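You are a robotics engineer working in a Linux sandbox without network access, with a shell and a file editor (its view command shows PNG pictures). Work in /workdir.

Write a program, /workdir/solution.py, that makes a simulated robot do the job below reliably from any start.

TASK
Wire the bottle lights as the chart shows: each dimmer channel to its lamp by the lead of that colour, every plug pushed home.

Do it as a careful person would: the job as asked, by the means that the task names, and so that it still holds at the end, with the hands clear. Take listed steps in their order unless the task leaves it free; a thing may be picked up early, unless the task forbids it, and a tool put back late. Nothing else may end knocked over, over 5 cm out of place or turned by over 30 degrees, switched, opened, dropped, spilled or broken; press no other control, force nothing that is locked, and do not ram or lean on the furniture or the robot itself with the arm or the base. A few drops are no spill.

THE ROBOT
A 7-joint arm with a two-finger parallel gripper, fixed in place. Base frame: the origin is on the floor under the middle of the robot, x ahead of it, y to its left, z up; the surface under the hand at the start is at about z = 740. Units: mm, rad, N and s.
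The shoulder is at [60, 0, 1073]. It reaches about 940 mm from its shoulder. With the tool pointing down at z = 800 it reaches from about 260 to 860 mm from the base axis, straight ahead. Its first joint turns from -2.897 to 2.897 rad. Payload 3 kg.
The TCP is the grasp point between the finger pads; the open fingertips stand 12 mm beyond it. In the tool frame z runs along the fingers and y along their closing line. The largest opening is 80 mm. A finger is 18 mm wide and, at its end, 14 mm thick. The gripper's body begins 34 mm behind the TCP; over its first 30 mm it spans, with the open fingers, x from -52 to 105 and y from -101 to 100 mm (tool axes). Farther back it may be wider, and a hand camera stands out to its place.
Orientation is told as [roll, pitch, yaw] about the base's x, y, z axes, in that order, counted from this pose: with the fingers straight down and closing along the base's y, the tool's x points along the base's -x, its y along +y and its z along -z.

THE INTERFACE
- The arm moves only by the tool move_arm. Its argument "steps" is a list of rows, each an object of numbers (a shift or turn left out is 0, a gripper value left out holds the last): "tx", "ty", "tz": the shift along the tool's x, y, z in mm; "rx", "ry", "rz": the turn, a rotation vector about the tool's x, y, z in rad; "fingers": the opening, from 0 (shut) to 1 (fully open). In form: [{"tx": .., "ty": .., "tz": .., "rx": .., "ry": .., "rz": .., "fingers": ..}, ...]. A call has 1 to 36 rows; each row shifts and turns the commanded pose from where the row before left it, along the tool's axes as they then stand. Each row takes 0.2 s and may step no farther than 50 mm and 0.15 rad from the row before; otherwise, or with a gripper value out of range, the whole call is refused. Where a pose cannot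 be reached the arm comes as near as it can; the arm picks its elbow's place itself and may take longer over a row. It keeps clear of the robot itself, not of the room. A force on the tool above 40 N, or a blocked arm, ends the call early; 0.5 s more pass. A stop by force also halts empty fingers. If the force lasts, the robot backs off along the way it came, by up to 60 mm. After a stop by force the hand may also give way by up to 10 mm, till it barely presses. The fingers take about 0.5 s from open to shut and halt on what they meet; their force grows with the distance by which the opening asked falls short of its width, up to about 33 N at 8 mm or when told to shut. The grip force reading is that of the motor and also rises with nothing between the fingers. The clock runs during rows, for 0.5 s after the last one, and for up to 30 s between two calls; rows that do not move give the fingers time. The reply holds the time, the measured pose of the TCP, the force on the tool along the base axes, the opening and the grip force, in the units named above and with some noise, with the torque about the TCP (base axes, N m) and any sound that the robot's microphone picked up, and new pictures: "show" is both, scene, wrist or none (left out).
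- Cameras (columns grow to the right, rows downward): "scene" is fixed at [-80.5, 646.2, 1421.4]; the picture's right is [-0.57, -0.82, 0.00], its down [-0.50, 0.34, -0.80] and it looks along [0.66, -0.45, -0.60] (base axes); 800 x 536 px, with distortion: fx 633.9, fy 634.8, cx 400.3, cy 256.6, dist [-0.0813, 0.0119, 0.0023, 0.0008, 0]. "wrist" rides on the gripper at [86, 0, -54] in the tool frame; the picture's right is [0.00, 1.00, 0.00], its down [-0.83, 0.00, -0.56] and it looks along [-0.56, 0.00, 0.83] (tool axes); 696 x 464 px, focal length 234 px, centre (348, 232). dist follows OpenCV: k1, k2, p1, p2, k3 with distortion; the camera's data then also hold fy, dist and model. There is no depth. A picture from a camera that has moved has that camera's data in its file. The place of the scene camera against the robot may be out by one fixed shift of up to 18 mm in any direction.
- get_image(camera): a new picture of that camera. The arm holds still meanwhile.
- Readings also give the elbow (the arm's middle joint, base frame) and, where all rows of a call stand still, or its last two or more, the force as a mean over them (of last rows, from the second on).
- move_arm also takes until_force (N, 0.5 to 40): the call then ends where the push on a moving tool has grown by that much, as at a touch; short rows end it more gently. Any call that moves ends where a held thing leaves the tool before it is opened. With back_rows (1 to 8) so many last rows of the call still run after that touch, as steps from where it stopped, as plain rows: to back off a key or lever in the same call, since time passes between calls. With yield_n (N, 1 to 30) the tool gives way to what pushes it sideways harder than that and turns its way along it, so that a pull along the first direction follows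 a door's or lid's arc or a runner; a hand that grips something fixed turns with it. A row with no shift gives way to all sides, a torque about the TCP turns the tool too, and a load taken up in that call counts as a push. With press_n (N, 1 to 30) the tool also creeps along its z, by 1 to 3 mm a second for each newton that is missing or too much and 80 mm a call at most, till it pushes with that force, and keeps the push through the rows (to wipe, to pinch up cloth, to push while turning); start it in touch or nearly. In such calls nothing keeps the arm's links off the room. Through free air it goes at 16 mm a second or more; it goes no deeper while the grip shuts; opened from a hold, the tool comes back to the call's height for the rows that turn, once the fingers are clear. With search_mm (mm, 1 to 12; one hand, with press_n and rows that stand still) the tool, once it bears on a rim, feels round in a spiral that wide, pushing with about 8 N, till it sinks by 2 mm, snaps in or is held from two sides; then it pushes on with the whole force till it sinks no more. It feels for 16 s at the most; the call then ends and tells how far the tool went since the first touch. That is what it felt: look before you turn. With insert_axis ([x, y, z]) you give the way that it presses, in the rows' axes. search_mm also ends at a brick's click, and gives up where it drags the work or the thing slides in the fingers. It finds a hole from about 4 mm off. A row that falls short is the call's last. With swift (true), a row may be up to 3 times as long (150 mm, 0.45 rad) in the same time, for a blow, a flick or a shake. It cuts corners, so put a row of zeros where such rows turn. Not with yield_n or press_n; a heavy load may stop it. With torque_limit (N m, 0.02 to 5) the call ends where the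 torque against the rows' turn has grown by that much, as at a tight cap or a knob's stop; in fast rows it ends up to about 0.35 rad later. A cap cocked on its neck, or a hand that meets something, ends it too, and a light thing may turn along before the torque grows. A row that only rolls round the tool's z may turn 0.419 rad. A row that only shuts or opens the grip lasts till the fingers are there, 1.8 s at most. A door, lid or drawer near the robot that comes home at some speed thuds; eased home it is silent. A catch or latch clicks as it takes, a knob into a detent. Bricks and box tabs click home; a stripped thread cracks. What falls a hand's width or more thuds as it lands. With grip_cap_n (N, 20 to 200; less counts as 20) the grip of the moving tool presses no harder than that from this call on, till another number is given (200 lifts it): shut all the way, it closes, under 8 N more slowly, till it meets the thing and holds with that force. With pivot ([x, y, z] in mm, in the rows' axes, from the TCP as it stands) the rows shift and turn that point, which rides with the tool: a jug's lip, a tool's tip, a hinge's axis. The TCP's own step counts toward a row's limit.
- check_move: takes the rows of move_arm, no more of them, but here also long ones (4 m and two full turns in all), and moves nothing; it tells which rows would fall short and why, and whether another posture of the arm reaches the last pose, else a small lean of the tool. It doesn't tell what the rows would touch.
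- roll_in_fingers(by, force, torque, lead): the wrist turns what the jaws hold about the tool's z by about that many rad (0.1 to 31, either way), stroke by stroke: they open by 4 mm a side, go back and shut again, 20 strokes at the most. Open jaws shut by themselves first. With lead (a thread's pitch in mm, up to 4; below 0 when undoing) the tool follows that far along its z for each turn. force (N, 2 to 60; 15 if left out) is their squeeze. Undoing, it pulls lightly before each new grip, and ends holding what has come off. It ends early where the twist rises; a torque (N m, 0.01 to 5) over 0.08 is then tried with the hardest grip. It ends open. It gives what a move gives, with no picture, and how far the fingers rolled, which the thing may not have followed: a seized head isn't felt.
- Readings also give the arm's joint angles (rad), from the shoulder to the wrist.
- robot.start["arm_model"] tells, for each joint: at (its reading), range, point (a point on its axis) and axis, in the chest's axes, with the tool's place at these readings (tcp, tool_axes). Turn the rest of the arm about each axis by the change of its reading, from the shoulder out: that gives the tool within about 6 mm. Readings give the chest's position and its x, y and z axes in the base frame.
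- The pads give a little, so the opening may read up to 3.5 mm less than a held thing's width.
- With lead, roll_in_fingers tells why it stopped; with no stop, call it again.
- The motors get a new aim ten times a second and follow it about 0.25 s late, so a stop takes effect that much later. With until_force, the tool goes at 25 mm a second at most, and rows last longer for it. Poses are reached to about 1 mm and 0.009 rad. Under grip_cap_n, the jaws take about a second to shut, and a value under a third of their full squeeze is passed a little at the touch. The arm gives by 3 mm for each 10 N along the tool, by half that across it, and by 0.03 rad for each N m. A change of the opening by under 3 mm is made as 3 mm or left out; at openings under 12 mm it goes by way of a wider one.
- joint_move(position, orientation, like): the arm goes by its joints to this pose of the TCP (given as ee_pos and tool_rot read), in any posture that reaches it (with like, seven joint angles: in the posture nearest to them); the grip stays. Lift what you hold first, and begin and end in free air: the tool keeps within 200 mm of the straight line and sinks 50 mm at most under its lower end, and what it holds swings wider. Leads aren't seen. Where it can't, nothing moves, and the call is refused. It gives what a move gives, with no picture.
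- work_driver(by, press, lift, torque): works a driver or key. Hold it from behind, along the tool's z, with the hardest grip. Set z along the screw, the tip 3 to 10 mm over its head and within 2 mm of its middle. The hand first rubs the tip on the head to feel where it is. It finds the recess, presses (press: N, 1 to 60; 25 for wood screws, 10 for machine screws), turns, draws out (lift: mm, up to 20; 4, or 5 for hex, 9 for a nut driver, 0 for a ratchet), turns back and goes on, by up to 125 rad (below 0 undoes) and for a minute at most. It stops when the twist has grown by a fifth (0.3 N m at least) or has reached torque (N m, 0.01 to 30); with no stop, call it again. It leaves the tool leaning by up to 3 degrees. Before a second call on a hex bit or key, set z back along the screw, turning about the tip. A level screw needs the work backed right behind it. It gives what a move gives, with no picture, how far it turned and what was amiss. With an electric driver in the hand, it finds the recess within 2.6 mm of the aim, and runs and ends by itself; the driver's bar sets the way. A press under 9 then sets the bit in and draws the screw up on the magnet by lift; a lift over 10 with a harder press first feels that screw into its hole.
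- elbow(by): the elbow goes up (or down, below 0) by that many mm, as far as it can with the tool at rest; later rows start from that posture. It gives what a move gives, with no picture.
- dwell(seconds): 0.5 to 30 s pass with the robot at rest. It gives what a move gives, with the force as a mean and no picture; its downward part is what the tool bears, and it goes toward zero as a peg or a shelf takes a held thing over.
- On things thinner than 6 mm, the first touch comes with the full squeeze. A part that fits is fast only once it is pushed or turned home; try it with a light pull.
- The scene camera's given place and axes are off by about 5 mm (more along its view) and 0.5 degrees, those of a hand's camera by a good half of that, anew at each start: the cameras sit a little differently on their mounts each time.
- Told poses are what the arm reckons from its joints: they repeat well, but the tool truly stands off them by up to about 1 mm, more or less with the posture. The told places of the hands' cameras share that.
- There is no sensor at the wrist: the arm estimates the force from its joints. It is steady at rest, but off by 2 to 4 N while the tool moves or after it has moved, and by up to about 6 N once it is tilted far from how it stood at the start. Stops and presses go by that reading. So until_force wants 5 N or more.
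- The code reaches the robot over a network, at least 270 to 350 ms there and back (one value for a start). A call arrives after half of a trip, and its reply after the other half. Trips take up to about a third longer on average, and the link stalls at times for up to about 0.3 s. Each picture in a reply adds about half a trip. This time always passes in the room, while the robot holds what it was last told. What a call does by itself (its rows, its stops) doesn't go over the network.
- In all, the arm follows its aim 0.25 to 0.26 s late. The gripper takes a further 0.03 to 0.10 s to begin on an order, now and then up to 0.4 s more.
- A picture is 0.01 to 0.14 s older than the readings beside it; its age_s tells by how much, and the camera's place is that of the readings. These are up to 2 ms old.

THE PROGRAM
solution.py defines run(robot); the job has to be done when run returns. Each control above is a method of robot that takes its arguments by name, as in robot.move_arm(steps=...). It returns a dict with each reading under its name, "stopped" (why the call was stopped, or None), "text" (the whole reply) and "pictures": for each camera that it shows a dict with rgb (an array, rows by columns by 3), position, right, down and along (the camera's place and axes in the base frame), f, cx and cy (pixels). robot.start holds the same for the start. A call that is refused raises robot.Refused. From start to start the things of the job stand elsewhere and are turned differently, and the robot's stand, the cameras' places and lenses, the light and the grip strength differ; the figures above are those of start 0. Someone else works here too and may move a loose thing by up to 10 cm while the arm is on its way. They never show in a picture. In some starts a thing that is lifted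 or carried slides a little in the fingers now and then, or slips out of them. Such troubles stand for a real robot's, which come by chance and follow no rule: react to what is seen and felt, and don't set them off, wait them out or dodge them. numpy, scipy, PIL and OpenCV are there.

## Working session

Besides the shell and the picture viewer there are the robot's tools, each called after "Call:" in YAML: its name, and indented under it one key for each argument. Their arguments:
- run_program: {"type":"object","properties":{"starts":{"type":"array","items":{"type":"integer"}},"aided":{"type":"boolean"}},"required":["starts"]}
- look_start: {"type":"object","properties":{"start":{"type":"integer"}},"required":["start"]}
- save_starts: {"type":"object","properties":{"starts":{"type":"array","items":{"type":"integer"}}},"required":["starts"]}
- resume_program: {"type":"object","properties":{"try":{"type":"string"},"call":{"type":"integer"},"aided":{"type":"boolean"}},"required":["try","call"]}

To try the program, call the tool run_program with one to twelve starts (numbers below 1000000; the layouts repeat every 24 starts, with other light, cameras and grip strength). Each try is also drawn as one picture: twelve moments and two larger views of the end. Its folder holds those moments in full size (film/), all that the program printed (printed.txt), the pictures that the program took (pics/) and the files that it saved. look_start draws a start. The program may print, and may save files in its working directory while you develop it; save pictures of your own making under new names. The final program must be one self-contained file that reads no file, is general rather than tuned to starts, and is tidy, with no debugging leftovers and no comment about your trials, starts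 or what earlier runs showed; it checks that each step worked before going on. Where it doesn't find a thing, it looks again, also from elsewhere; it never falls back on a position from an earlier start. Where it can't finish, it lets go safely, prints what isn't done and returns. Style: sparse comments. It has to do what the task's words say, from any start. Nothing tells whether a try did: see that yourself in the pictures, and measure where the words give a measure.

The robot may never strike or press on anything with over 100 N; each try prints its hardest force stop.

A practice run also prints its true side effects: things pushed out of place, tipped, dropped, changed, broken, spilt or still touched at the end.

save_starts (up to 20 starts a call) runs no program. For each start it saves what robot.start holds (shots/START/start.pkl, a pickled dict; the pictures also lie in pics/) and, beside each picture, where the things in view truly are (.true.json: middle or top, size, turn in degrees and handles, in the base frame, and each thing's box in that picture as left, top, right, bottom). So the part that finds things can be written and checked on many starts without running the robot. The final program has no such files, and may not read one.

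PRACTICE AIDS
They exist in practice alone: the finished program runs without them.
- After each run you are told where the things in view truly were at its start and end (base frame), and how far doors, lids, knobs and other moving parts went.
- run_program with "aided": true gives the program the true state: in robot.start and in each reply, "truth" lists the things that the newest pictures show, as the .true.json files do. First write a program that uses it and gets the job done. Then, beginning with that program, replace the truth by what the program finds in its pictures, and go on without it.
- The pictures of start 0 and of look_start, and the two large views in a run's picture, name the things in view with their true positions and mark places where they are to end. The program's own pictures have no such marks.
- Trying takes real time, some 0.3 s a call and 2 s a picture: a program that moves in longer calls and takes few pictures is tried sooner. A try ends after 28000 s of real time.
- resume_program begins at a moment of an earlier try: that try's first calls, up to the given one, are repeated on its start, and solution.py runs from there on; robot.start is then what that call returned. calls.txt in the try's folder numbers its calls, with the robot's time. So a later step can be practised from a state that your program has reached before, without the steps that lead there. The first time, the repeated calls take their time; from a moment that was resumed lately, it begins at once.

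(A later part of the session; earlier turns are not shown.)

View /workdir/tmp/m.png

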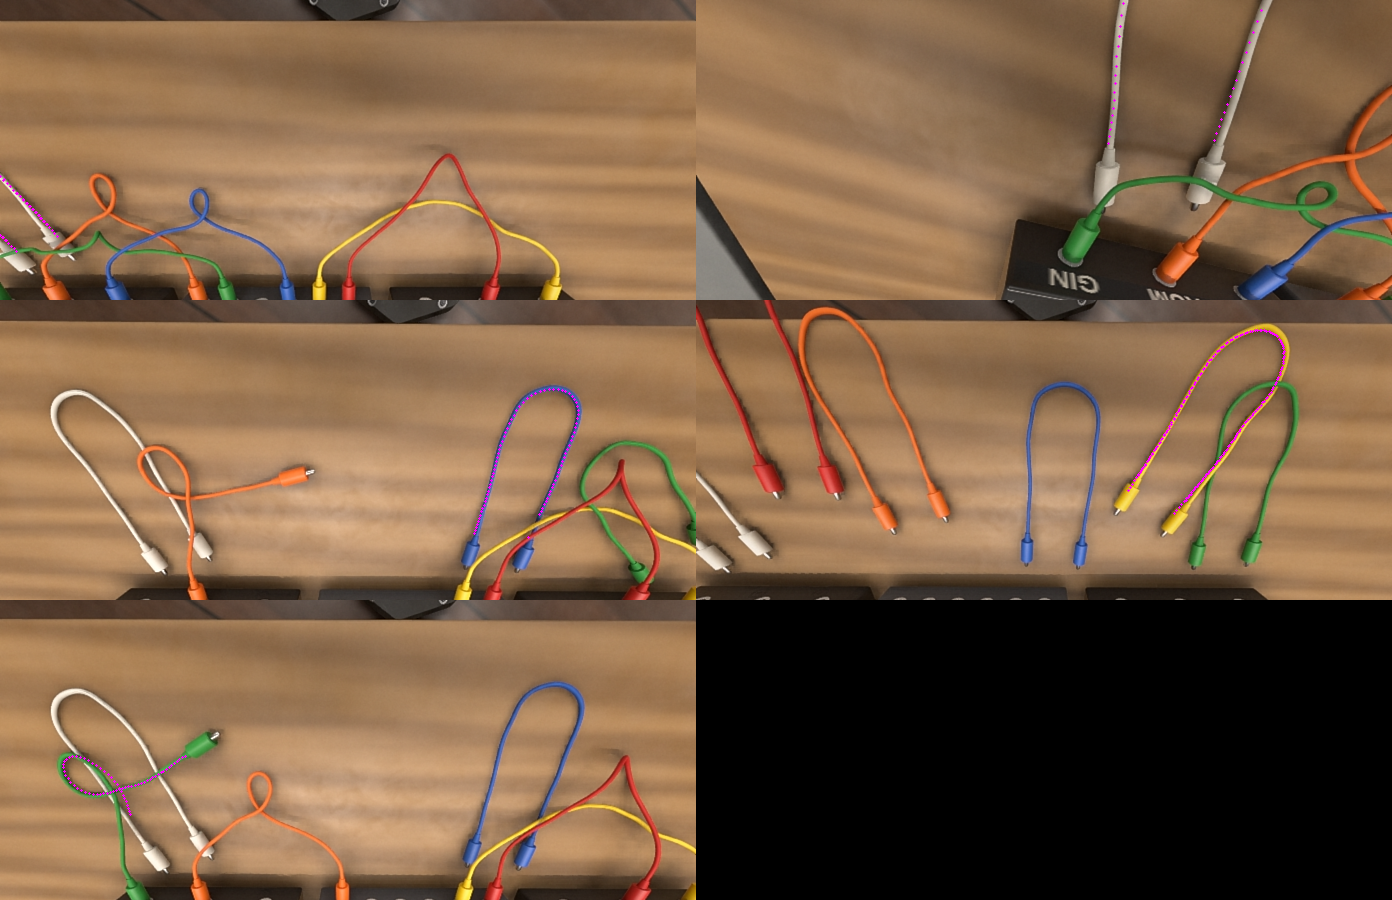

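```bash
cd /workdir; ls; wc -l src/*; cat build.sh; cat src/a_core.py src/b_boxes.py
```

```text
arm0.py
build.sh
col1.py
dev.py
ex1.py
ex2.py
ex3.py
lib0.py
meas.py
mont.py
pics
runs
shots
show.py
solution.py
src
start0
t1.py
t10.py
t11.py
t2.py
t3.py
t4.py
t5.py
t6.py
t7.py
t8.py
t9.py
tmp
  117 src/a_core.py
  141 src/b_boxes.py
  185 src/c_leads.py
   75 src/d_grasp.py
  112 src/e_arm.py
  352 src/f_job.py
   25 src/z_dbg.py
 1007 total
#!/bin/sh
# no argument: with logging; "final": without
if [ "$1" = final ]; then cat src/[a-y]*.py | grep -v '# dbg$' > solution.py; else cat src/*.py > solution.py; fi
python -c "import ast;ast.parse(open('solution.py').read())"
"""Wires the bottle lights: each dimmer channel to its lamp by the lead that the chart names."""
import itertools

import cv2
import numpy as np
from scipy import ndimage
from scipy.optimize import least_squares
from scipy.spatial.transform import Rotation

# The chart (lead: channel, lamp) and the labels on the boxes, from left to right.
CHART = {'red': ('1', 'SCHNAPPS'), 'yellow': ('2', 'VODKA'), 'blue': ('3', 'SODA'),
         'white': ('4', 'BELLINI'), 'green': ('5', 'GIN'), 'orange': ('6', 'RUM')}
LABELS = (('VODKA', 'SCHNAPPS', 'BELLINI'), ('1', '2', '3', '4', '5', '6'), ('SODA', 'RUM', 'GIN'))
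COLOURS = tuple(CHART)

# Sizes in mm. A plug's place is the middle of its barrel.
TABLE = 740.0
SOCKET_Z = TABLE + 36.0
BOX_TOP = TABLE + 72.0
BOX_DEPTH = 96.0
BOX_WIDTHS = (230.0, 240.0, 230.0)
BOX_PITCHES = (74.0, 36.0, 74.0)
BOX_SPACING = 260.0
DISC_R = 32.0
BARREL_R, BARREL_HALF = 7.5, 13.5
SLEEVE, PIN = 12.0, 9.0
CORD_R, CORD_LENGTH = 2.25, 360.0

UP = np.array([0.0, 0.0, 1.0])
TOOL_DOWN = np.diag([-1.0, 1.0, -1.0])


def unit(v):
    return v / np.linalg.norm(v, axis=-1, keepdims=True)


def heading(yaw):
    return np.array([np.cos(yaw), np.sin(yaw), 0.0])


def yaw_of(v):
    return float(np.arctan2(v[1], v[0]))


def wrap(angle):
    return (angle + np.pi) % (2 * np.pi) - np.pi


def turn(vector):
    return Rotation.from_rotvec(vector).as_matrix()


def tool_axes(yaw, lean=0.0, roll=0.0):
    """Fingers down and facing along yaw; lean swings their tips forward, roll to the left."""
    return Rotation.from_euler('ZXY', [yaw, roll, -lean]).as_matrix() @ TOOL_DOWN


def pose_of(reply):
    axes = Rotation.from_euler('xyz', reply['tool_rot']).as_matrix() @ TOOL_DOWN
    return np.array(reply['ee_pos'], float), axes


class View:
    """A picture with its camera. mount corrects a hand camera: shift and turn in its own axes."""

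    def __init__(self, picture, mount=None):
        self.rgb = np.ascontiguousarray(picture['rgb'])
        self.gray = cv2.cvtColor(self.rgb, cv2.COLOR_RGB2GRAY).astype(np.float32)
        self.focal = np.array([picture['f'], picture.get('fy', picture['f'])], float)
        self.middle = np.array([picture['cx'], picture['cy']], float) - 0.5
        self.dist = np.array(picture.get('dist', np.zeros(5)), float)
        self.told_place = np.array(picture['position'], float)
        told = np.array([picture['right'], picture['down'], picture['along']], float).T
        self.told_axes = Rotation.from_matrix(told).as_matrix()
        self.set_mount(np.zeros(6) if mount is None else mount)

    def set_mount(self, mount):
        self.place = self.told_place + self.told_axes @ mount[:3]
        self.axes = self.told_axes @ turn(mount[3:])

    def depth(self, points):
        return (np.asarray(points) - self.place) @ self.axes[:, 2]

    def project(self, points):
        local = (np.asarray(points, float) - self.place) @ self.axes
        xy = local[..., :2] / np.maximum(local[..., 2:], 1e-3)
        if self.dist.any():
            k1, k2, p1, p2, k3 = self.dist
            x, y = np.moveaxis(np.clip(xy, -1.5, 1.5), -1, 0)
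            r2 = x * x + y * y
            gain = 1 + r2 * (k1 + r2 * (k2 + r2 * k3))
            xy = np.stack([x * gain + 2 * p1 * x * y + p2 * (r2 + 2 * x * x),
                           y * gain + 2 * p2 * x * y + p1 * (r2 + 2 * y * y)], -1)
        return np.clip(xy * self.focal + self.middle, -3e4, 3e4)

    def rays(self, pixels):
        xy = (np.asarray(pixels, float) - self.middle) / self.focal
        if self.dist.any():
            xy = cv2.undistortPoints(xy.reshape(-1, 1, 2), np.eye(3), self.dist).reshape(xy.shape)
        return unit(np.concatenate([xy, np.ones_like(xy[..., :1])], -1) @ self.axes.T)

    def at_height(self, pixels, z):
        rays = self.rays(pixels)
        return self.place + rays * (z - self.place[2]) / np.minimum(rays[..., 2:], -1e-3)

    def sample(self, image, points, outside=0, how=cv2.INTER_LINEAR):
        """The image's values at a 2-D array of points."""
        return cv2.remap(image, self.project(points).astype(np.float32), None, how,
                         borderMode=cv2.BORDER_CONSTANT, borderValue=outside)


def grid(origin, across, down, half_width, half_height, step):
    u = np.arange(-round(half_width / step), round(half_width / step) + 1) * step
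    v = np.arange(-round(half_height / step), round(half_height / step) + 1) * step
    return origin + u[None, :, None] * across + v[:, None, None] * down


class Box:
    """The dimmer or a lamp box. middle lies on its socket face, and ahead points into that face."""

    def __init__(self, index, middle, yaw):
        self.names, self.width = LABELS[index], BOX_WIDTHS[index]
        count = len(self.names)
        self.offsets = ((count - 1) / 2 - np.arange(count)) * BOX_PITCHES[index]
        self.put(middle, yaw)

    def put(self, middle, yaw):
        self.middle, self.yaw = np.array([middle[0], middle[1], SOCKET_Z]), float(yaw)
        self.ahead, self.left = heading(yaw), heading(yaw + np.pi / 2)

    def sockets(self):
        return self.middle + self.offsets[:, None] * self.left

    def socket(self, name):
        return self.sockets()[self.names.index(name)]

    def distance(self, points):
        """How far points lie outside the box; below zero inside it."""
        d = points - self.middle
        out = np.stack([np.abs(d @ self.ahead - BOX_DEPTH / 2) - BOX_DEPTH / 2,
                        np.abs(d @ self.left) - self.width / 2, points[..., 2] - BOX_TOP], -1)
        return np.linalg.norm(np.maximum(out, 0), axis=-1) + np.minimum(out.max(-1), 0)


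def find_discs(view):
    """Middles of the white lamp discs in a view."""
    step = 2.5
    points = grid(np.array([200.0, 0.0, BOX_TOP + 1]), np.eye(3)[0], np.eye(3)[1], 950, 1100, step)
    top = view.sample(view.rgb.min(2).astype(np.float32), points)
    top[view.depth(points) < 50] = 0
    v, u = np.mgrid[-18:19, -18:19] * step
    r = np.hypot(u, v)
    template = np.clip((DISC_R + 1 - r) / step + 0.5, 0, 1).astype(np.float32)
    inside = (r < DISC_R + 8).astype(np.float32)
    template = (template - (template * inside).sum() / inside.sum()) * inside
    mean = cv2.filter2D(top, -1, inside / inside.sum())
    spread = np.sqrt(np.maximum(cv2.filter2D(top * top, -1, inside / inside.sum()) - mean ** 2, 400))
    score = cv2.filter2D(top, -1, template) / (spread * np.linalg.norm(template) * np.sqrt(inside.sum()))
    return list(points[(score > 0.6) & (score == ndimage.maximum_filter(score, 15))][:, :2])


def fit_row(discs):
    """The three boxes, from the lamp discs at both ends of the row; None if too few match."""
    discs = np.array(discs).reshape(-1, 2)
    along = np.array([side * BOX_SPACING + k * BOX_PITCHES[0] for side in (-1, 1) for k in (-1, 0, 1)])
    best, best_score = None, 3.3
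    for a, b in itertools.combinations(discs, 2):
        for i, j in itertools.product(range(3), range(3, 6)):
            if abs(np.linalg.norm(b - a) - along[j] + along[i]) > 25:
                continue
            way = unit(b - a)
            middle = (a + b - (along[i] + along[j]) * way) / 2
            miss = np.linalg.norm(middle + along[:, None, None] * way - discs, axis=2).min(1)
            fit = np.maximum(1 - (miss / 25) ** 2, 0)
            if fit.sum() > best_score and (fit[[0, 3]].max() > 0.5 and fit[[2, 5]].max() > 0.5):
                best, best_score = (middle, way), fit.sum()
    if best is None:
        return None
    middle, way = best
    ahead = np.array([way[1], -way[0]])
    ahead *= np.sign(ahead @ middle)
    face, left = middle - ahead * BOX_DEPTH / 2, np.array([-ahead[1], ahead[0]])
    return [Box(i, face + (1 - i) * BOX_SPACING * left, yaw_of(ahead)) for i in range(3)]


def ring_template(step, scale=1.0):
    count = int(round(11.5 * scale / step))
    r = np.hypot(*np.mgrid[-count:count + 1, -count:count + 1]) * step / scale
    ring = np.clip((9.15 - r) / 1.2 + 0.5, 0, 1) - 0.75 * np.clip((5.4 - r) / 1.2 + 0.5, 0, 1)
    return (ring - 0.25 * np.clip((3.0 - r) / 1.2 + 0.5, 0, 1)).astype(np.float32)


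def find_ring(view, box, socket, reach):
    """The pixel of an empty socket's ring within reach (mm) of where it is expected, or None."""
    step = 0.4
    sight = socket - view.place
    if not 40 < np.linalg.norm(sight) < 400 or unit(sight) @ box.ahead < 0.35 or view.depth(socket) < 30:
        return None
    points = grid(socket, -box.left, -UP, 11.5 + reach, 11.5 + reach, step)
    patch = view.sample(view.gray, points, how=cv2.INTER_CUBIC)
    score = cv2.matchTemplate(patch, ring_template(step), cv2.TM_CCOEFF_NORMED)
    v, u = np.unravel_index(score.argmax(), score.shape)
    if score[v, u] < 0.78 or not (0 < v < len(score) - 1 and 0 < u < len(score) - 1):
        return None
    offset = np.array([u, v]) - (len(score) - 1) / 2
    for k, (a, b, c) in enumerate((score[v, u - 1:u + 2], score[v - 1:v + 2, u])):
        offset[k] += (a - c) / (2 * (a - 2 * b + c))
    return view.project(socket - step * (offset[0] * box.left + offset[1] * UP))


def find_rings(views, box, reach):
    """(view, socket number, pixel) for each ring of a box that the views show."""
    found = [(view, k, find_ring(view, box, socket, reach))
             for view in views for k, socket in enumerate(box.sockets())]
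    return [ring for ring in found if ring[2] is not None]


def calibrate(views, boxes):
    """Fits the hand camera's mount and the boxes' places to the socket rings. Returns the mount."""
    mount = np.zeros(6)
    for reach in (14.0, 5.0, 3.0):
        rings = [find_rings(views, box, reach) for box in boxes]
        if sum(map(len, rings)) < 20:
            return None
        first = np.concatenate([[*box.middle[:2], box.yaw] for box in boxes])

        def misses(x):
            for view in views:
                view.set_mount(x[:6])
            for box, (bx, by, yaw) in zip(boxes, x[6:].reshape(3, 3)):
                box.put((bx, by), yaw)
            seen = [view.project(box.sockets()[k]) - pixel
                    for box, found in zip(boxes, rings) for view, k, pixel in found]
            return np.concatenate(seen + [x[:3] / 8, x[3:6] / 0.015, (x[6:] - first) / np.tile([50, 50, 0.2], 3)])

        fit = least_squares(misses, np.concatenate([mount, first]), loss='soft_l1', f_scale=0.5, x_scale='jac')
        mount, miss = fit.x[:6], np.median(np.abs(misses(fit.x)))
    return mount if miss < 1 and min(map(len, rings)) >= 3 else None




def refit_box(views, box, name):
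    """Corrects a box's place from its rings; False unless the named socket's ring is among them."""
    for reach in (14.0, 3.0):
        rings = find_rings(views, box, reach)
        if not any(box.names[k] == name for _, k, _ in rings):
            return False
        first = np.array([*box.middle[:2], box.yaw])

        def misses(x):
            box.put(x[:2], x[2])
            return np.concatenate([view.project(box.sockets()[k]) - pixel for view, k, pixel in rings]
                                  + [(x - first) / [50, 50, 0.1]])

        miss = np.abs(misses(least_squares(misses, first, loss='soft_l1', f_scale=0.5, x_scale='jac').x))
    log('rings', len(rings), miss.max())  # dbg
    return np.median(miss[:-3]) < 1
```

```bash
cd /workdir; cat src/c_leads.py src/d_grasp.py
```

```text
def white_balance(view, box):
    """Gains that give the wood in front of the box its usual hue."""
    wood = view.sample(view.rgb, grid(box.middle - 150 * box.ahead - 36 * UP, box.left, box.ahead, 400, 110, 4))
    wood = np.median(wood[wood.any(-1)], axis=0)
    return (np.array([1.25, 1.0, 0.75]) * wood[1] / wood).astype(np.float32)


def label_colours(rgb, gains, floor):
    """For each pixel, the number of the lead colour that it shows, or -1. White is brighter than floor."""
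    r, g, b = cv2.split(cv2.GaussianBlur(rgb.astype(np.float32), (0, 0), 0.6) * gains)
    total = r + g + b + 1
    warm, yellow = (r - g) / total, (r + g - 2 * b) / total / np.sqrt(3)
    reddish = (warm > np.interp(r, (195, 225), (0.2, 0.135))) & (r > 75)
    rules = {'red': reddish & (yellow < 0.9 * warm),
             'orange': reddish & (yellow < 0.15 + warm),
             'yellow': (yellow - 0.9 * warm > 0.19) & (warm > -0.05) & (g > 60),
             'green': (warm < -0.09) & (yellow > 0.04) & (g > 35),
             'blue': (yellow < -0.11) & (b > 55),
             'white': ndimage.binary_opening((np.abs(yellow - 0.015) < 0.065) & (np.abs(warm) < 0.048) & (g > floor),
                                             np.ones((2, 2)))}
    return np.select(list(rules.values()), [COLOURS.index(name) for name in rules], -1).astype(np.int8)


class HandView(View):
    """A hand camera picture sorted into lead colours: of the table, or else of the plug that is held."""

    def __init__(self, reply, mount, gains, row, held=None):
        super().__init__(reply['pictures']['wrist'], mount)
        if held:
            barrel = grid(held.middle - 8 * held.axis, self.axes[:, 0], self.axes[:, 1], 4, 4, 0.5)
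            self.last_row, floor = len(self.rgb), 0.74 * np.percentile(self.sample(self.gray, barrel), 25)
        else:
            place, axes = pose_of(reply)
            self.last_row = int(self.project(place + axes @ [9, 0, 12])[1]) - 6
            table = self.at_height(np.moveaxis(np.indices(self.gray.shape)[::-1], 0, -1), TABLE)
            floor = np.where((table - row.middle) @ row.ahead < -8, 72, 112)
        self.labels = label_colours(self.rgb, gains, floor)
        self.labels[self.last_row:] = -1
        self.edges = {}

    def label_at(self, points):
        """The colour number in front of each point: -1 for none and -2 where it is out of view."""
        u, v = np.moveaxis(np.rint(self.project(points)).astype(int), -1, 0)
        seen = (u > 1) & (u < self.rgb.shape[1] - 2) & (v > 1) & (v < self.last_row - 2) & (self.depth(points) > 20)
        return np.where(seen, self.labels[v * seen, u * seen], -2)

    def edge(self, colour):
        """The distance in pixels to the edge of a colour's area, below zero inside it."""
        if colour not in self.edges:
            mask = (self.labels == COLOURS.index(colour)).astype(np.uint8)
            outside, inside = (cv2.distanceTransform(m, cv2.DIST_L2, 5) for m in (1 - mask, mask))
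            self.edges[colour] = cv2.GaussianBlur(np.where(mask, 0.5 - inside, np.minimum(outside, 99) - 0.5),
                                                  (0, 0), 0.7)
        return self.edges[colour]

    def off_edge(self, colour, points):
        """The same in mm, at points in the room."""
        pixels = np.moveaxis(self.project(points)[..., ::-1], -1, 0)
        off = ndimage.map_coordinates(self.edge(colour), pixels, order=1, mode='nearest')
        return off * np.linalg.norm(points - self.place, axis=-1) / self.focal[0]


def lead_at(views, points):
    """The colour number that all views agree on at each point: -1 for none, -2 where no view shows it."""
    labels = np.array([view.label_at(points) for view in views])
    highest = labels.max(0)
    return np.where(((labels == highest) | (labels == -2)).all(0), highest, -1)


class Plug:
    """The middle of a barrel, the way its pin points and how much of its outline was seen (0 to 1)."""

    def __init__(self, colour, middle, axis, match=0.0):
        self.colour, self.middle, self.axis, self.match = colour, middle, axis, match
        self.yaw = yaw_of(axis)


def outline(eye, middles, axes):
    """Points on the outlines of plugs as seen from eye, and which of them stand clear of the barrel."""
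    middles, axes = middles[:, None], axes[:, None]
    sight = middles - eye
    side = unit(np.cross(axes, sight))
    far = np.cross(side, axes)
    lengthwise, crosswise = (sight * axes).sum(-1, keepdims=True), (sight * far).sum(-1, keepdims=True)
    along = np.array([-30, -23, -18, -10, -5, 0, 5, 10] * 2)[:, None]
    radius = np.array([CORD_R, 3.3, 4.0] + [BARREL_R] * 5)
    radius = np.concatenate([radius, -radius])[:, None]
    parts = [along * axes + radius * unit(side - radius / crosswise * far)]
    for end, rim, angles in ((1, BARREL_R - 0.4, np.linspace(0.35, np.pi - 0.35, 9)[:, None]),
                             (-1, BARREL_R, np.array([0.4, 0.6, 0.8, 2.34, 2.54, 2.74])[:, None])):
        facing = np.sign(-end * lengthwise - BARREL_HALF)
        parts.append(end * BARREL_HALF * axes + rim * (np.cos(angles) * side + np.sin(angles) * far * facing))
    free = (along > -BARREL_HALF) | ((-along - BARREL_HALF) * crosswise > BARREL_R * np.abs(lengthwise))
    return middles + np.concatenate(parts, 1), np.pad(free[..., 0], ((0, 0), (0, 15)), constant_values=True)


def outline_misses(views, colour, middles, axes):
    """How far the outlines lie off the colour's edge, and which points are neither covered nor out of view."""
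    misses, clear = [], []
    for view in views:
        points, free = outline(view.place, middles, axes)
        inner = points + 2 * unit(middles[:, None] - points)
        misses.append(view.off_edge(colour, points))
        clear.append(free & np.isin(view.label_at(inner), (-1, COLOURS.index(colour))))
    return np.concatenate(misses, 1), np.concatenate(clear, 1)


def fit_plug(views, guess, slack, starts=((0, 0, 0, 0, 0),)):
    """Fits a plug's outline. slack and starts: mm along, to the left and up, then yaw and pitch from the guess."""
    left = unit(np.cross(UP, guess.axis))
    frame, slack = np.array([guess.axis, left, np.cross(guess.axis, left)]), np.array(slack, float)
    steps = np.array([0.3, 0.3, 0.3, 0.02, 0.02])

    def poses(x):
        way = np.stack([np.cos(x[:, 3]) * np.cos(x[:, 4]), np.sin(x[:, 3]) * np.cos(x[:, 4]), np.sin(x[:, 4])], 1)
        return guess.middle + x[:, :3] @ frame, way @ frame

    starts = np.array(starts, float)
    misses, clear = outline_misses(views, guess.colour, *poses(starts))
    best = Plug(guess.colour, guess.middle, guess.axis)
    for x in starts[np.argsort((np.minimum(np.abs(misses), 4) * clear).sum(1) / (clear.sum(1) + 1))[:3]]:
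        for scale in np.geomspace(3, 0.7, 12):
            misses, clear = outline_misses(views, guess.colour, *poses(x + np.vstack([np.zeros(5), np.diag(steps)])))
            slopes = (misses[1:] - misses[0]) / steps[:, None]
            weights = clear[0] / (1 + (misses[0] / scale) ** 2)
            x = x - np.linalg.solve((slopes * weights) @ slopes.T + np.diag(slack ** -2 + 0.02 * steps ** -2),
                                    slopes @ (weights * misses[0]) + x / slack ** 2)
        match = (np.exp(-(misses[0] / 1.7) ** 2) * clear[0]).sum() / max(clear[0].sum(), 22)
        if match > best.match:
            best = Plug(guess.colour, *(value[0] for value in poses(x[None])), match)
    return best


def find_plugs(views, colour, boxes):
    """The plugs of a colour that lie on the table, best match first."""
    spots = []
    for view in views:
        edge = view.edge(colour)
        v, u = np.nonzero((edge < -2) & (edge == ndimage.minimum_filter(edge, 9)))
        points = view.at_height(np.stack([u, v], -1), TABLE + BARREL_R)
        radii = -edge[v, u] * view.depth(points) / view.focal[0]
        spots += [(abs(radius - BARREL_R), point) for radius, point in zip(radii, points)
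                  if 4.5 < radius < 14 and in_front(boxes, point)]
    starts = [(a * np.cos(yaw), a * np.sin(yaw), 0, yaw, 0) for a in (-6, 0, 6) for yaw in np.arange(-12, 12) * 0.262]
    plugs, tried = [], []
    for _, point in sorted(spots, key=lambda spot: spot[0]):
        if len(tried) < 12 and all(np.linalg.norm(point - other) > 12 for other in tried):
            tried.append(point)
            plug = fit_plug(views, Plug(colour, point, heading(0)), (30, 30, 2, 30, 0.15), starts)
            plugs += [plug] * bool(plug.match > 0.6)
    plugs.sort(key=lambda plug: -plug.match)
    return [plug for k, plug in enumerate(plugs)
            if all(np.linalg.norm(plug.middle - other.middle) > 13 for other in plugs[:k])][:2]


def in_front(boxes, point):
    """Whether a point lies on the robot's side of the boxes, where the leads can be."""
    for box in boxes:
        offset = point - box.middle
        if abs(offset @ box.left) < box.width / 2 + 25 and offset @ box.ahead > -5:
            return False
    offset = point - boxes[1].middle
    return abs(offset @ boxes[1].left) < 620 and -420 < offset @ boxes[1].ahead < 120


def trace_cord(views, plug):
    """Points at steps of 4 mm along the cord behind a plug, as far as it can be followed."""
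    step, rear = 1.5, plug.middle - (BARREL_HALF + SLEEVE) * plug.axis
    points = grid(np.array([*rear[:2], 0]), heading(0), heading(np.pi / 2), 330, 330, step)
    heights = TABLE + np.array([2.5, 6, 10, 15, 21, 28, 35])[:7 if plug.middle[2] > TABLE + 20 else 4]
    cord = np.any([lead_at(views, points + z * UP) == COLOURS.index(plug.colour) for z in heights], axis=0)
    cord = cv2.GaussianBlur(cord.astype(np.float32), (0, 0), 1.2)
    bends, reach = np.linspace(-0.6, 0.6, 13)[:, None], np.arange(1, 6) * 3.5
    trace, yaw, blind = [np.array([*rear[:2], TABLE + CORD_R])], plug.yaw + np.pi, 0
    while len(trace) < CORD_LENGTH / 4 and blind < 5:
        ways = yaw + bends * (0.7 + reach / 25)
        u, v = (trace[-1][:2] - points[0, 0, :2])[:, None, None] + reach * [np.cos(ways), np.sin(ways)]
        support = ndimage.map_coordinates(cord, [v / step, u / step], order=1)
        best = (support.mean(1) - 0.25 * np.abs(bends[:, 0])).argmax()
        yaw += 0.8 * bends[best, 0]
        trace.append(trace[-1] + 4 * heading(yaw))
        blind = 0 if support[best, 0] > 0.15 else blind + 1
    return np.array(trace[:len(trace) - blind])


def block(xs, ys, zs):
    return np.array(list(itertools.product(xs, ys, zs)), float)


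# Points on the hand in tool axes: body, the block ahead of it, camera and fingers.
HAND = np.concatenate([block((-23, 23), np.linspace(-102, 102, 15), (-34, -50)),
                       block((-32, 32), np.linspace(-102, 102, 7), (-70,)),
                       block((-52,), (-35, 0, 35), (-34, -60)),
                       block((60, 85, 105), (-22, 0, 22), (-42, -70)),
                       block((-10, 10), (-28, 0, 28), (12, -4)), block((-11, 11), (-40, 40), (-20,))])
LEAN, GRIP_BACK, GRIP_OVER = 0.25, 3.0, 8.0


def hand_room(place, axes, boxes, plugged):
    """The least distance of the hand from the boxes and from the plugs in the (box, socket) pairs."""
    points = place + HAND @ axes.T
    room = min(box.distance(points).min() for box in boxes)
    for box, name in plugged:
        spine = box.socket(name) - np.array([8, 20, 32, 44])[:, None] * box.ahead
        room = min(room, np.linalg.norm(points[:, None] - spine, axis=-1).min() - BARREL_R + 3)
    return room


def cords_in_way(views, target, place, axes, gap):
    """The cost of the cords that the fingers would meet; infinite where one could get caught in them."""
    flat = np.array([heading(yaw_of(-axes[:, 0])), heading(yaw_of(axes[:, 1])), UP])
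    local = block(np.arange(-12, 13, 2), np.arange(-32, 33, 2), np.arange(2.5, 50, 3))
    local = local[np.abs(local[:, 1]) < gap / 2 + 16]
    points = np.array([*(place + 11 * axes[:, 2])[:2], TABLE]) + local @ flat
    offset, labels = points - target.middle, lead_at(views, points)
    own = (labels == COLOURS.index(target.colour)) & (np.abs(offset @ heading(target.yaw + np.pi / 2)) < 12)
    taken = (labels >= 0) & ~(own & (offset[:, 2] < 22))
    between, over = np.abs(local[:, 1]) < gap / 2 + 2, offset[:, 2] > 4
    if (taken & over * (between | (local[:, 2] > 17))).sum() > 4:
        return np.inf
    return float((taken * np.where(between, 0.8, 0.4)).sum())


class Grasp:
    def __init__(self, plug, place, axes, gap, cost):
        self.plug, self.place, self.axes, self.gap, self.cost = plug, place, axes, gap, cost


def plan_grasp(arm, views, plug, boxes, plugged, lean=LEAN):
    """The grasp of a plug that is nearest to the plain one and keeps clear of things, or None."""
    options = sorted((40 * abs(twist) + 30 * abs(tilt - lean) + 80 * abs(roll), twist, tilt, roll)
                     for twist in (0, -0.15, 0.15, -0.3, 0.3, -0.45, 0.45)
                     for tilt in (lean, 0.1, 0.18, 0.25, 0.33) for roll in (0, -0.08, 0.08))
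    for cost, twist, tilt, roll in options:
        axes = tool_axes(plug.yaw + twist, tilt, roll)
        grasps = []
        for back, gap in itertools.product((GRIP_BACK, GRIP_BACK + 5), (28 + 14 * abs(twist), 21 + 22 * abs(twist))):
            place = plug.middle - back * heading(plug.yaw + twist) - GRIP_OVER * np.tan(roll) * axes[:, 1]
            place[2] = max(plug.middle[2] - 1, TABLE + 7 + 25 * abs(roll)) + GRIP_OVER
            if arm.reaches(place, axes) and hand_room(place, axes, boxes, plugged) > 6:
                cords = cords_in_way(views, plug, place, axes, gap)
                grasps.append(Grasp(plug, place, axes, gap, cost + cords + back - GRIP_BACK + 3 * (gap < 28)))
        if grasps:
            return min((grasp for grasp in grasps if grasp.cost < np.inf), key=lambda grasp: grasp.cost, default=None)
    return None


def plan_pinch(arm, views, piece, boxes, plugged):
    """The same for a piece of cord on the table, given like a plug."""
    if lead_at(views, piece.middle + np.array([[0, 0, 0], [0, 0, 2]])).max() != COLOURS.index(piece.colour):
        return None
    for twist, tilt in itertools.product((0, -0.35, 0.35, np.pi), (0.05, 0.2, 0.33)):
        axes = tool_axes(piece.yaw + twist, tilt)
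        place = piece.middle - CORD_R * UP - 12 * axes[:, 2] + 9 * np.sin(tilt) * UP
        if arm.reaches(place, axes) and hand_room(place, axes, boxes, plugged) > 8:
            cost = 3 * cords_in_way(views, piece, place, axes, 18) + 5 * abs(twist) + 30 * tilt
            return Grasp(piece, place, axes, 18, cost) if cost < np.inf else None
    return None
```

```bash
cd /workdir; cat src/e_arm.py src/z_dbg.py
```

```text
class Arm:
    """Moves the tool through poses in the base frame and keeps track of the commanded pose."""
    REACH, SAFE_Z = 702.0, BOX_TOP + 28

    def __init__(self, robot):
        self.robot, self.reply = robot, robot.start
        self.place, self.axes = pose_of(robot.start)
        self.shoulder = np.add(robot.start['chest position'],
                               np.dot(robot.start['arm_model']['point'][1], robot.start['chest axes']))
        self.heard = ''

    @property
    def gap(self):
        return self.reply['finger_gap']

    @property
    def force(self):
        return np.array(self.reply['wrist_force'], float)

    def measured(self):
        return pose_of(self.reply)

    def stretch(self, place, axes):
        """The distance from shoulder to wrist that a pose needs."""
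        span = place - 207 * axes[:, 2] - self.shoulder
        along = span @ axes[:, 2]
        return np.hypot(along, np.linalg.norm(span - along * axes[:, 2]) - 88)

    def angles(self, place, axes):
        """Yaw, lean and roll, with the yaw counted the way that the last joint can turn."""
        yaw, roll, lean = Rotation.from_matrix(axes @ TOOL_DOWN).as_euler('ZXY')
        middle = yaw_of(place - self.shoulder) + np.pi / 4
        return np.array([middle + wrap(yaw - middle), -lean, roll])

    def reaches(self, place, axes):
        twist = self.angles(place, axes)[0] - yaw_of(place - self.shoulder) - np.pi / 4
        return self.stretch(place, axes) < self.REACH and abs(twist) < 2.68

    def eased(self, place, axes):
        """The axes, tilted outward as far as it takes to reach place."""
        hinge = unit(np.cross(place - self.shoulder, UP))
        tilted = (turn(tilt * hinge) @ axes for tilt in np.arange(0, 0.9, 0.01))
        return next((t for t in tilted if self.stretch(place, t) < self.REACH), axes)

    def rows(self, poses, step):
        place, axes, rows = self.place, self.axes, []
        for goal, goal_axes in poses:
            start, angles = place, self.angles(place, axes)
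            change = np.zeros(3) if goal_axes is None else self.angles(goal, goal_axes) - angles
            count = int(max(1, np.ceil(np.linalg.norm(goal - start) / step), np.ceil(np.linalg.norm(change) / 0.1)))
            for part in np.arange(1, count + 1) / count:
                there = start + part * (goal - start)
                twist = Rotation.from_matrix(axes.T @ self.eased(there, tool_axes(*angles + part * change))).as_rotvec()
                twist *= min(1, 0.149 / max(np.linalg.norm(twist), 1e-9))
                values = np.concatenate([axes.T @ (there - place), twist])
                place, axes = there, axes @ turn(twist)
                rows.append((dict(zip(('tx', 'ty', 'tz', 'rx', 'ry', 'rz'), map(float, values))), place, axes))
        return rows

    def follow(self, poses, step=40.0, gap=None, look=False, rest=0, loaded=False, **options):
        """Goes through (place, axes) poses; False where the arm was stopped or fell short."""
        rows = self.rows(poses, step)
        rows += [({}, *rows[-1][1:])] * (rest + look)
        if gap is not None:
            rows[0][0]['fingers'] = float(gap) / 80
        self.heard = ''
        while rows:
            part, rows = rows[:36], rows[36:]
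            self.reply = self.robot.move_arm(steps=[row for row, _, _ in part],
                                             show='wrist' if look and not rows else 'none', **options)
            PICS[0] += bool(look and not rows)  # dbg
            self.heard += ''.join(line for line in self.reply['text'].splitlines() if line.startswith('heard'))
            self.place, self.axes = part[-1][1:]
            place, axes = self.measured()
            failed = bool(self.reply['stopped']) or 'out of reach' in self.reply['text']
            astray = (np.linalg.norm(place - self.place) > 3
                      or Rotation.from_matrix(axes.T @ self.axes).magnitude() > 0.015)
            if failed or astray and not loaded or self.heard: log('arm', self.place, place, self.force, self.gap, [l[:150] for l in self.reply['text'].splitlines() if l.startswith(('stopped', 'out of', 'heard'))])  # dbg
            if failed or astray and not loaded:
                self.place, self.axes = place, axes
            if failed:
                return False
        return True

    def go(self, place, axes=None, **options):
        return self.follow([(place, axes)], **options)

    def carry(self, poses):
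        """Goes through poses slowly; False as soon as something holds the hand back or its load is lost."""
        free = self.force
        for pose in poses:
            for _ in range(5):
                if self.follow([pose], until_force=7):
                    break
                self.go(self.place, rest=1)
                log('held back', self.force - free, self.gap)  # dbg
                if np.linalg.norm(self.force - free) > 5.5 or self.gap < 0.5:
                    return False
            else:
                return False
        return True

    def travel(self, place, axes, **options):
        """Goes to a pose without passing lower than the tops of the boxes on the way."""
        way = [(np.array([*self.place[:2], self.SAFE_Z]), None)] * bool(self.place[2] < self.SAFE_Z - 3)
        way += [(np.array([*place[:2], self.SAFE_Z]), axes)] * bool(place[2] < self.SAFE_Z - 3)
        return self.follow(way + [(place, axes)], **options)

    def grip(self, gap, **options):
        return self.go(self.place, gap=gap, rest=2, loaded=True, **options)


import pickle
JOB = []
PICS = [0]


def fmt(x):
    if isinstance(x, (float, np.floating)): return '%.2f' % x
    if isinstance(x, (tuple, list, np.ndarray)): return '[' + ' '.join(fmt(v) for v in x) + ']'
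    if isinstance(x, dict): return ' '.join(k + ':' + fmt(v) for k, v in x.items())
    return str(x)


def log(*a):
    if JOB:
        with open('log.txt', 'a') as f: f.write('%.0f #%d ' % (JOB[-1].arm.reply['time_s'], PICS[0]) + ' '.join(fmt(x) for x in a) + '\n')


def save(name, x):
    pickle.dump(x, open(name + '.pkl', 'wb'))


def shot(job):
    job.robot.get_image(camera='scene')
```

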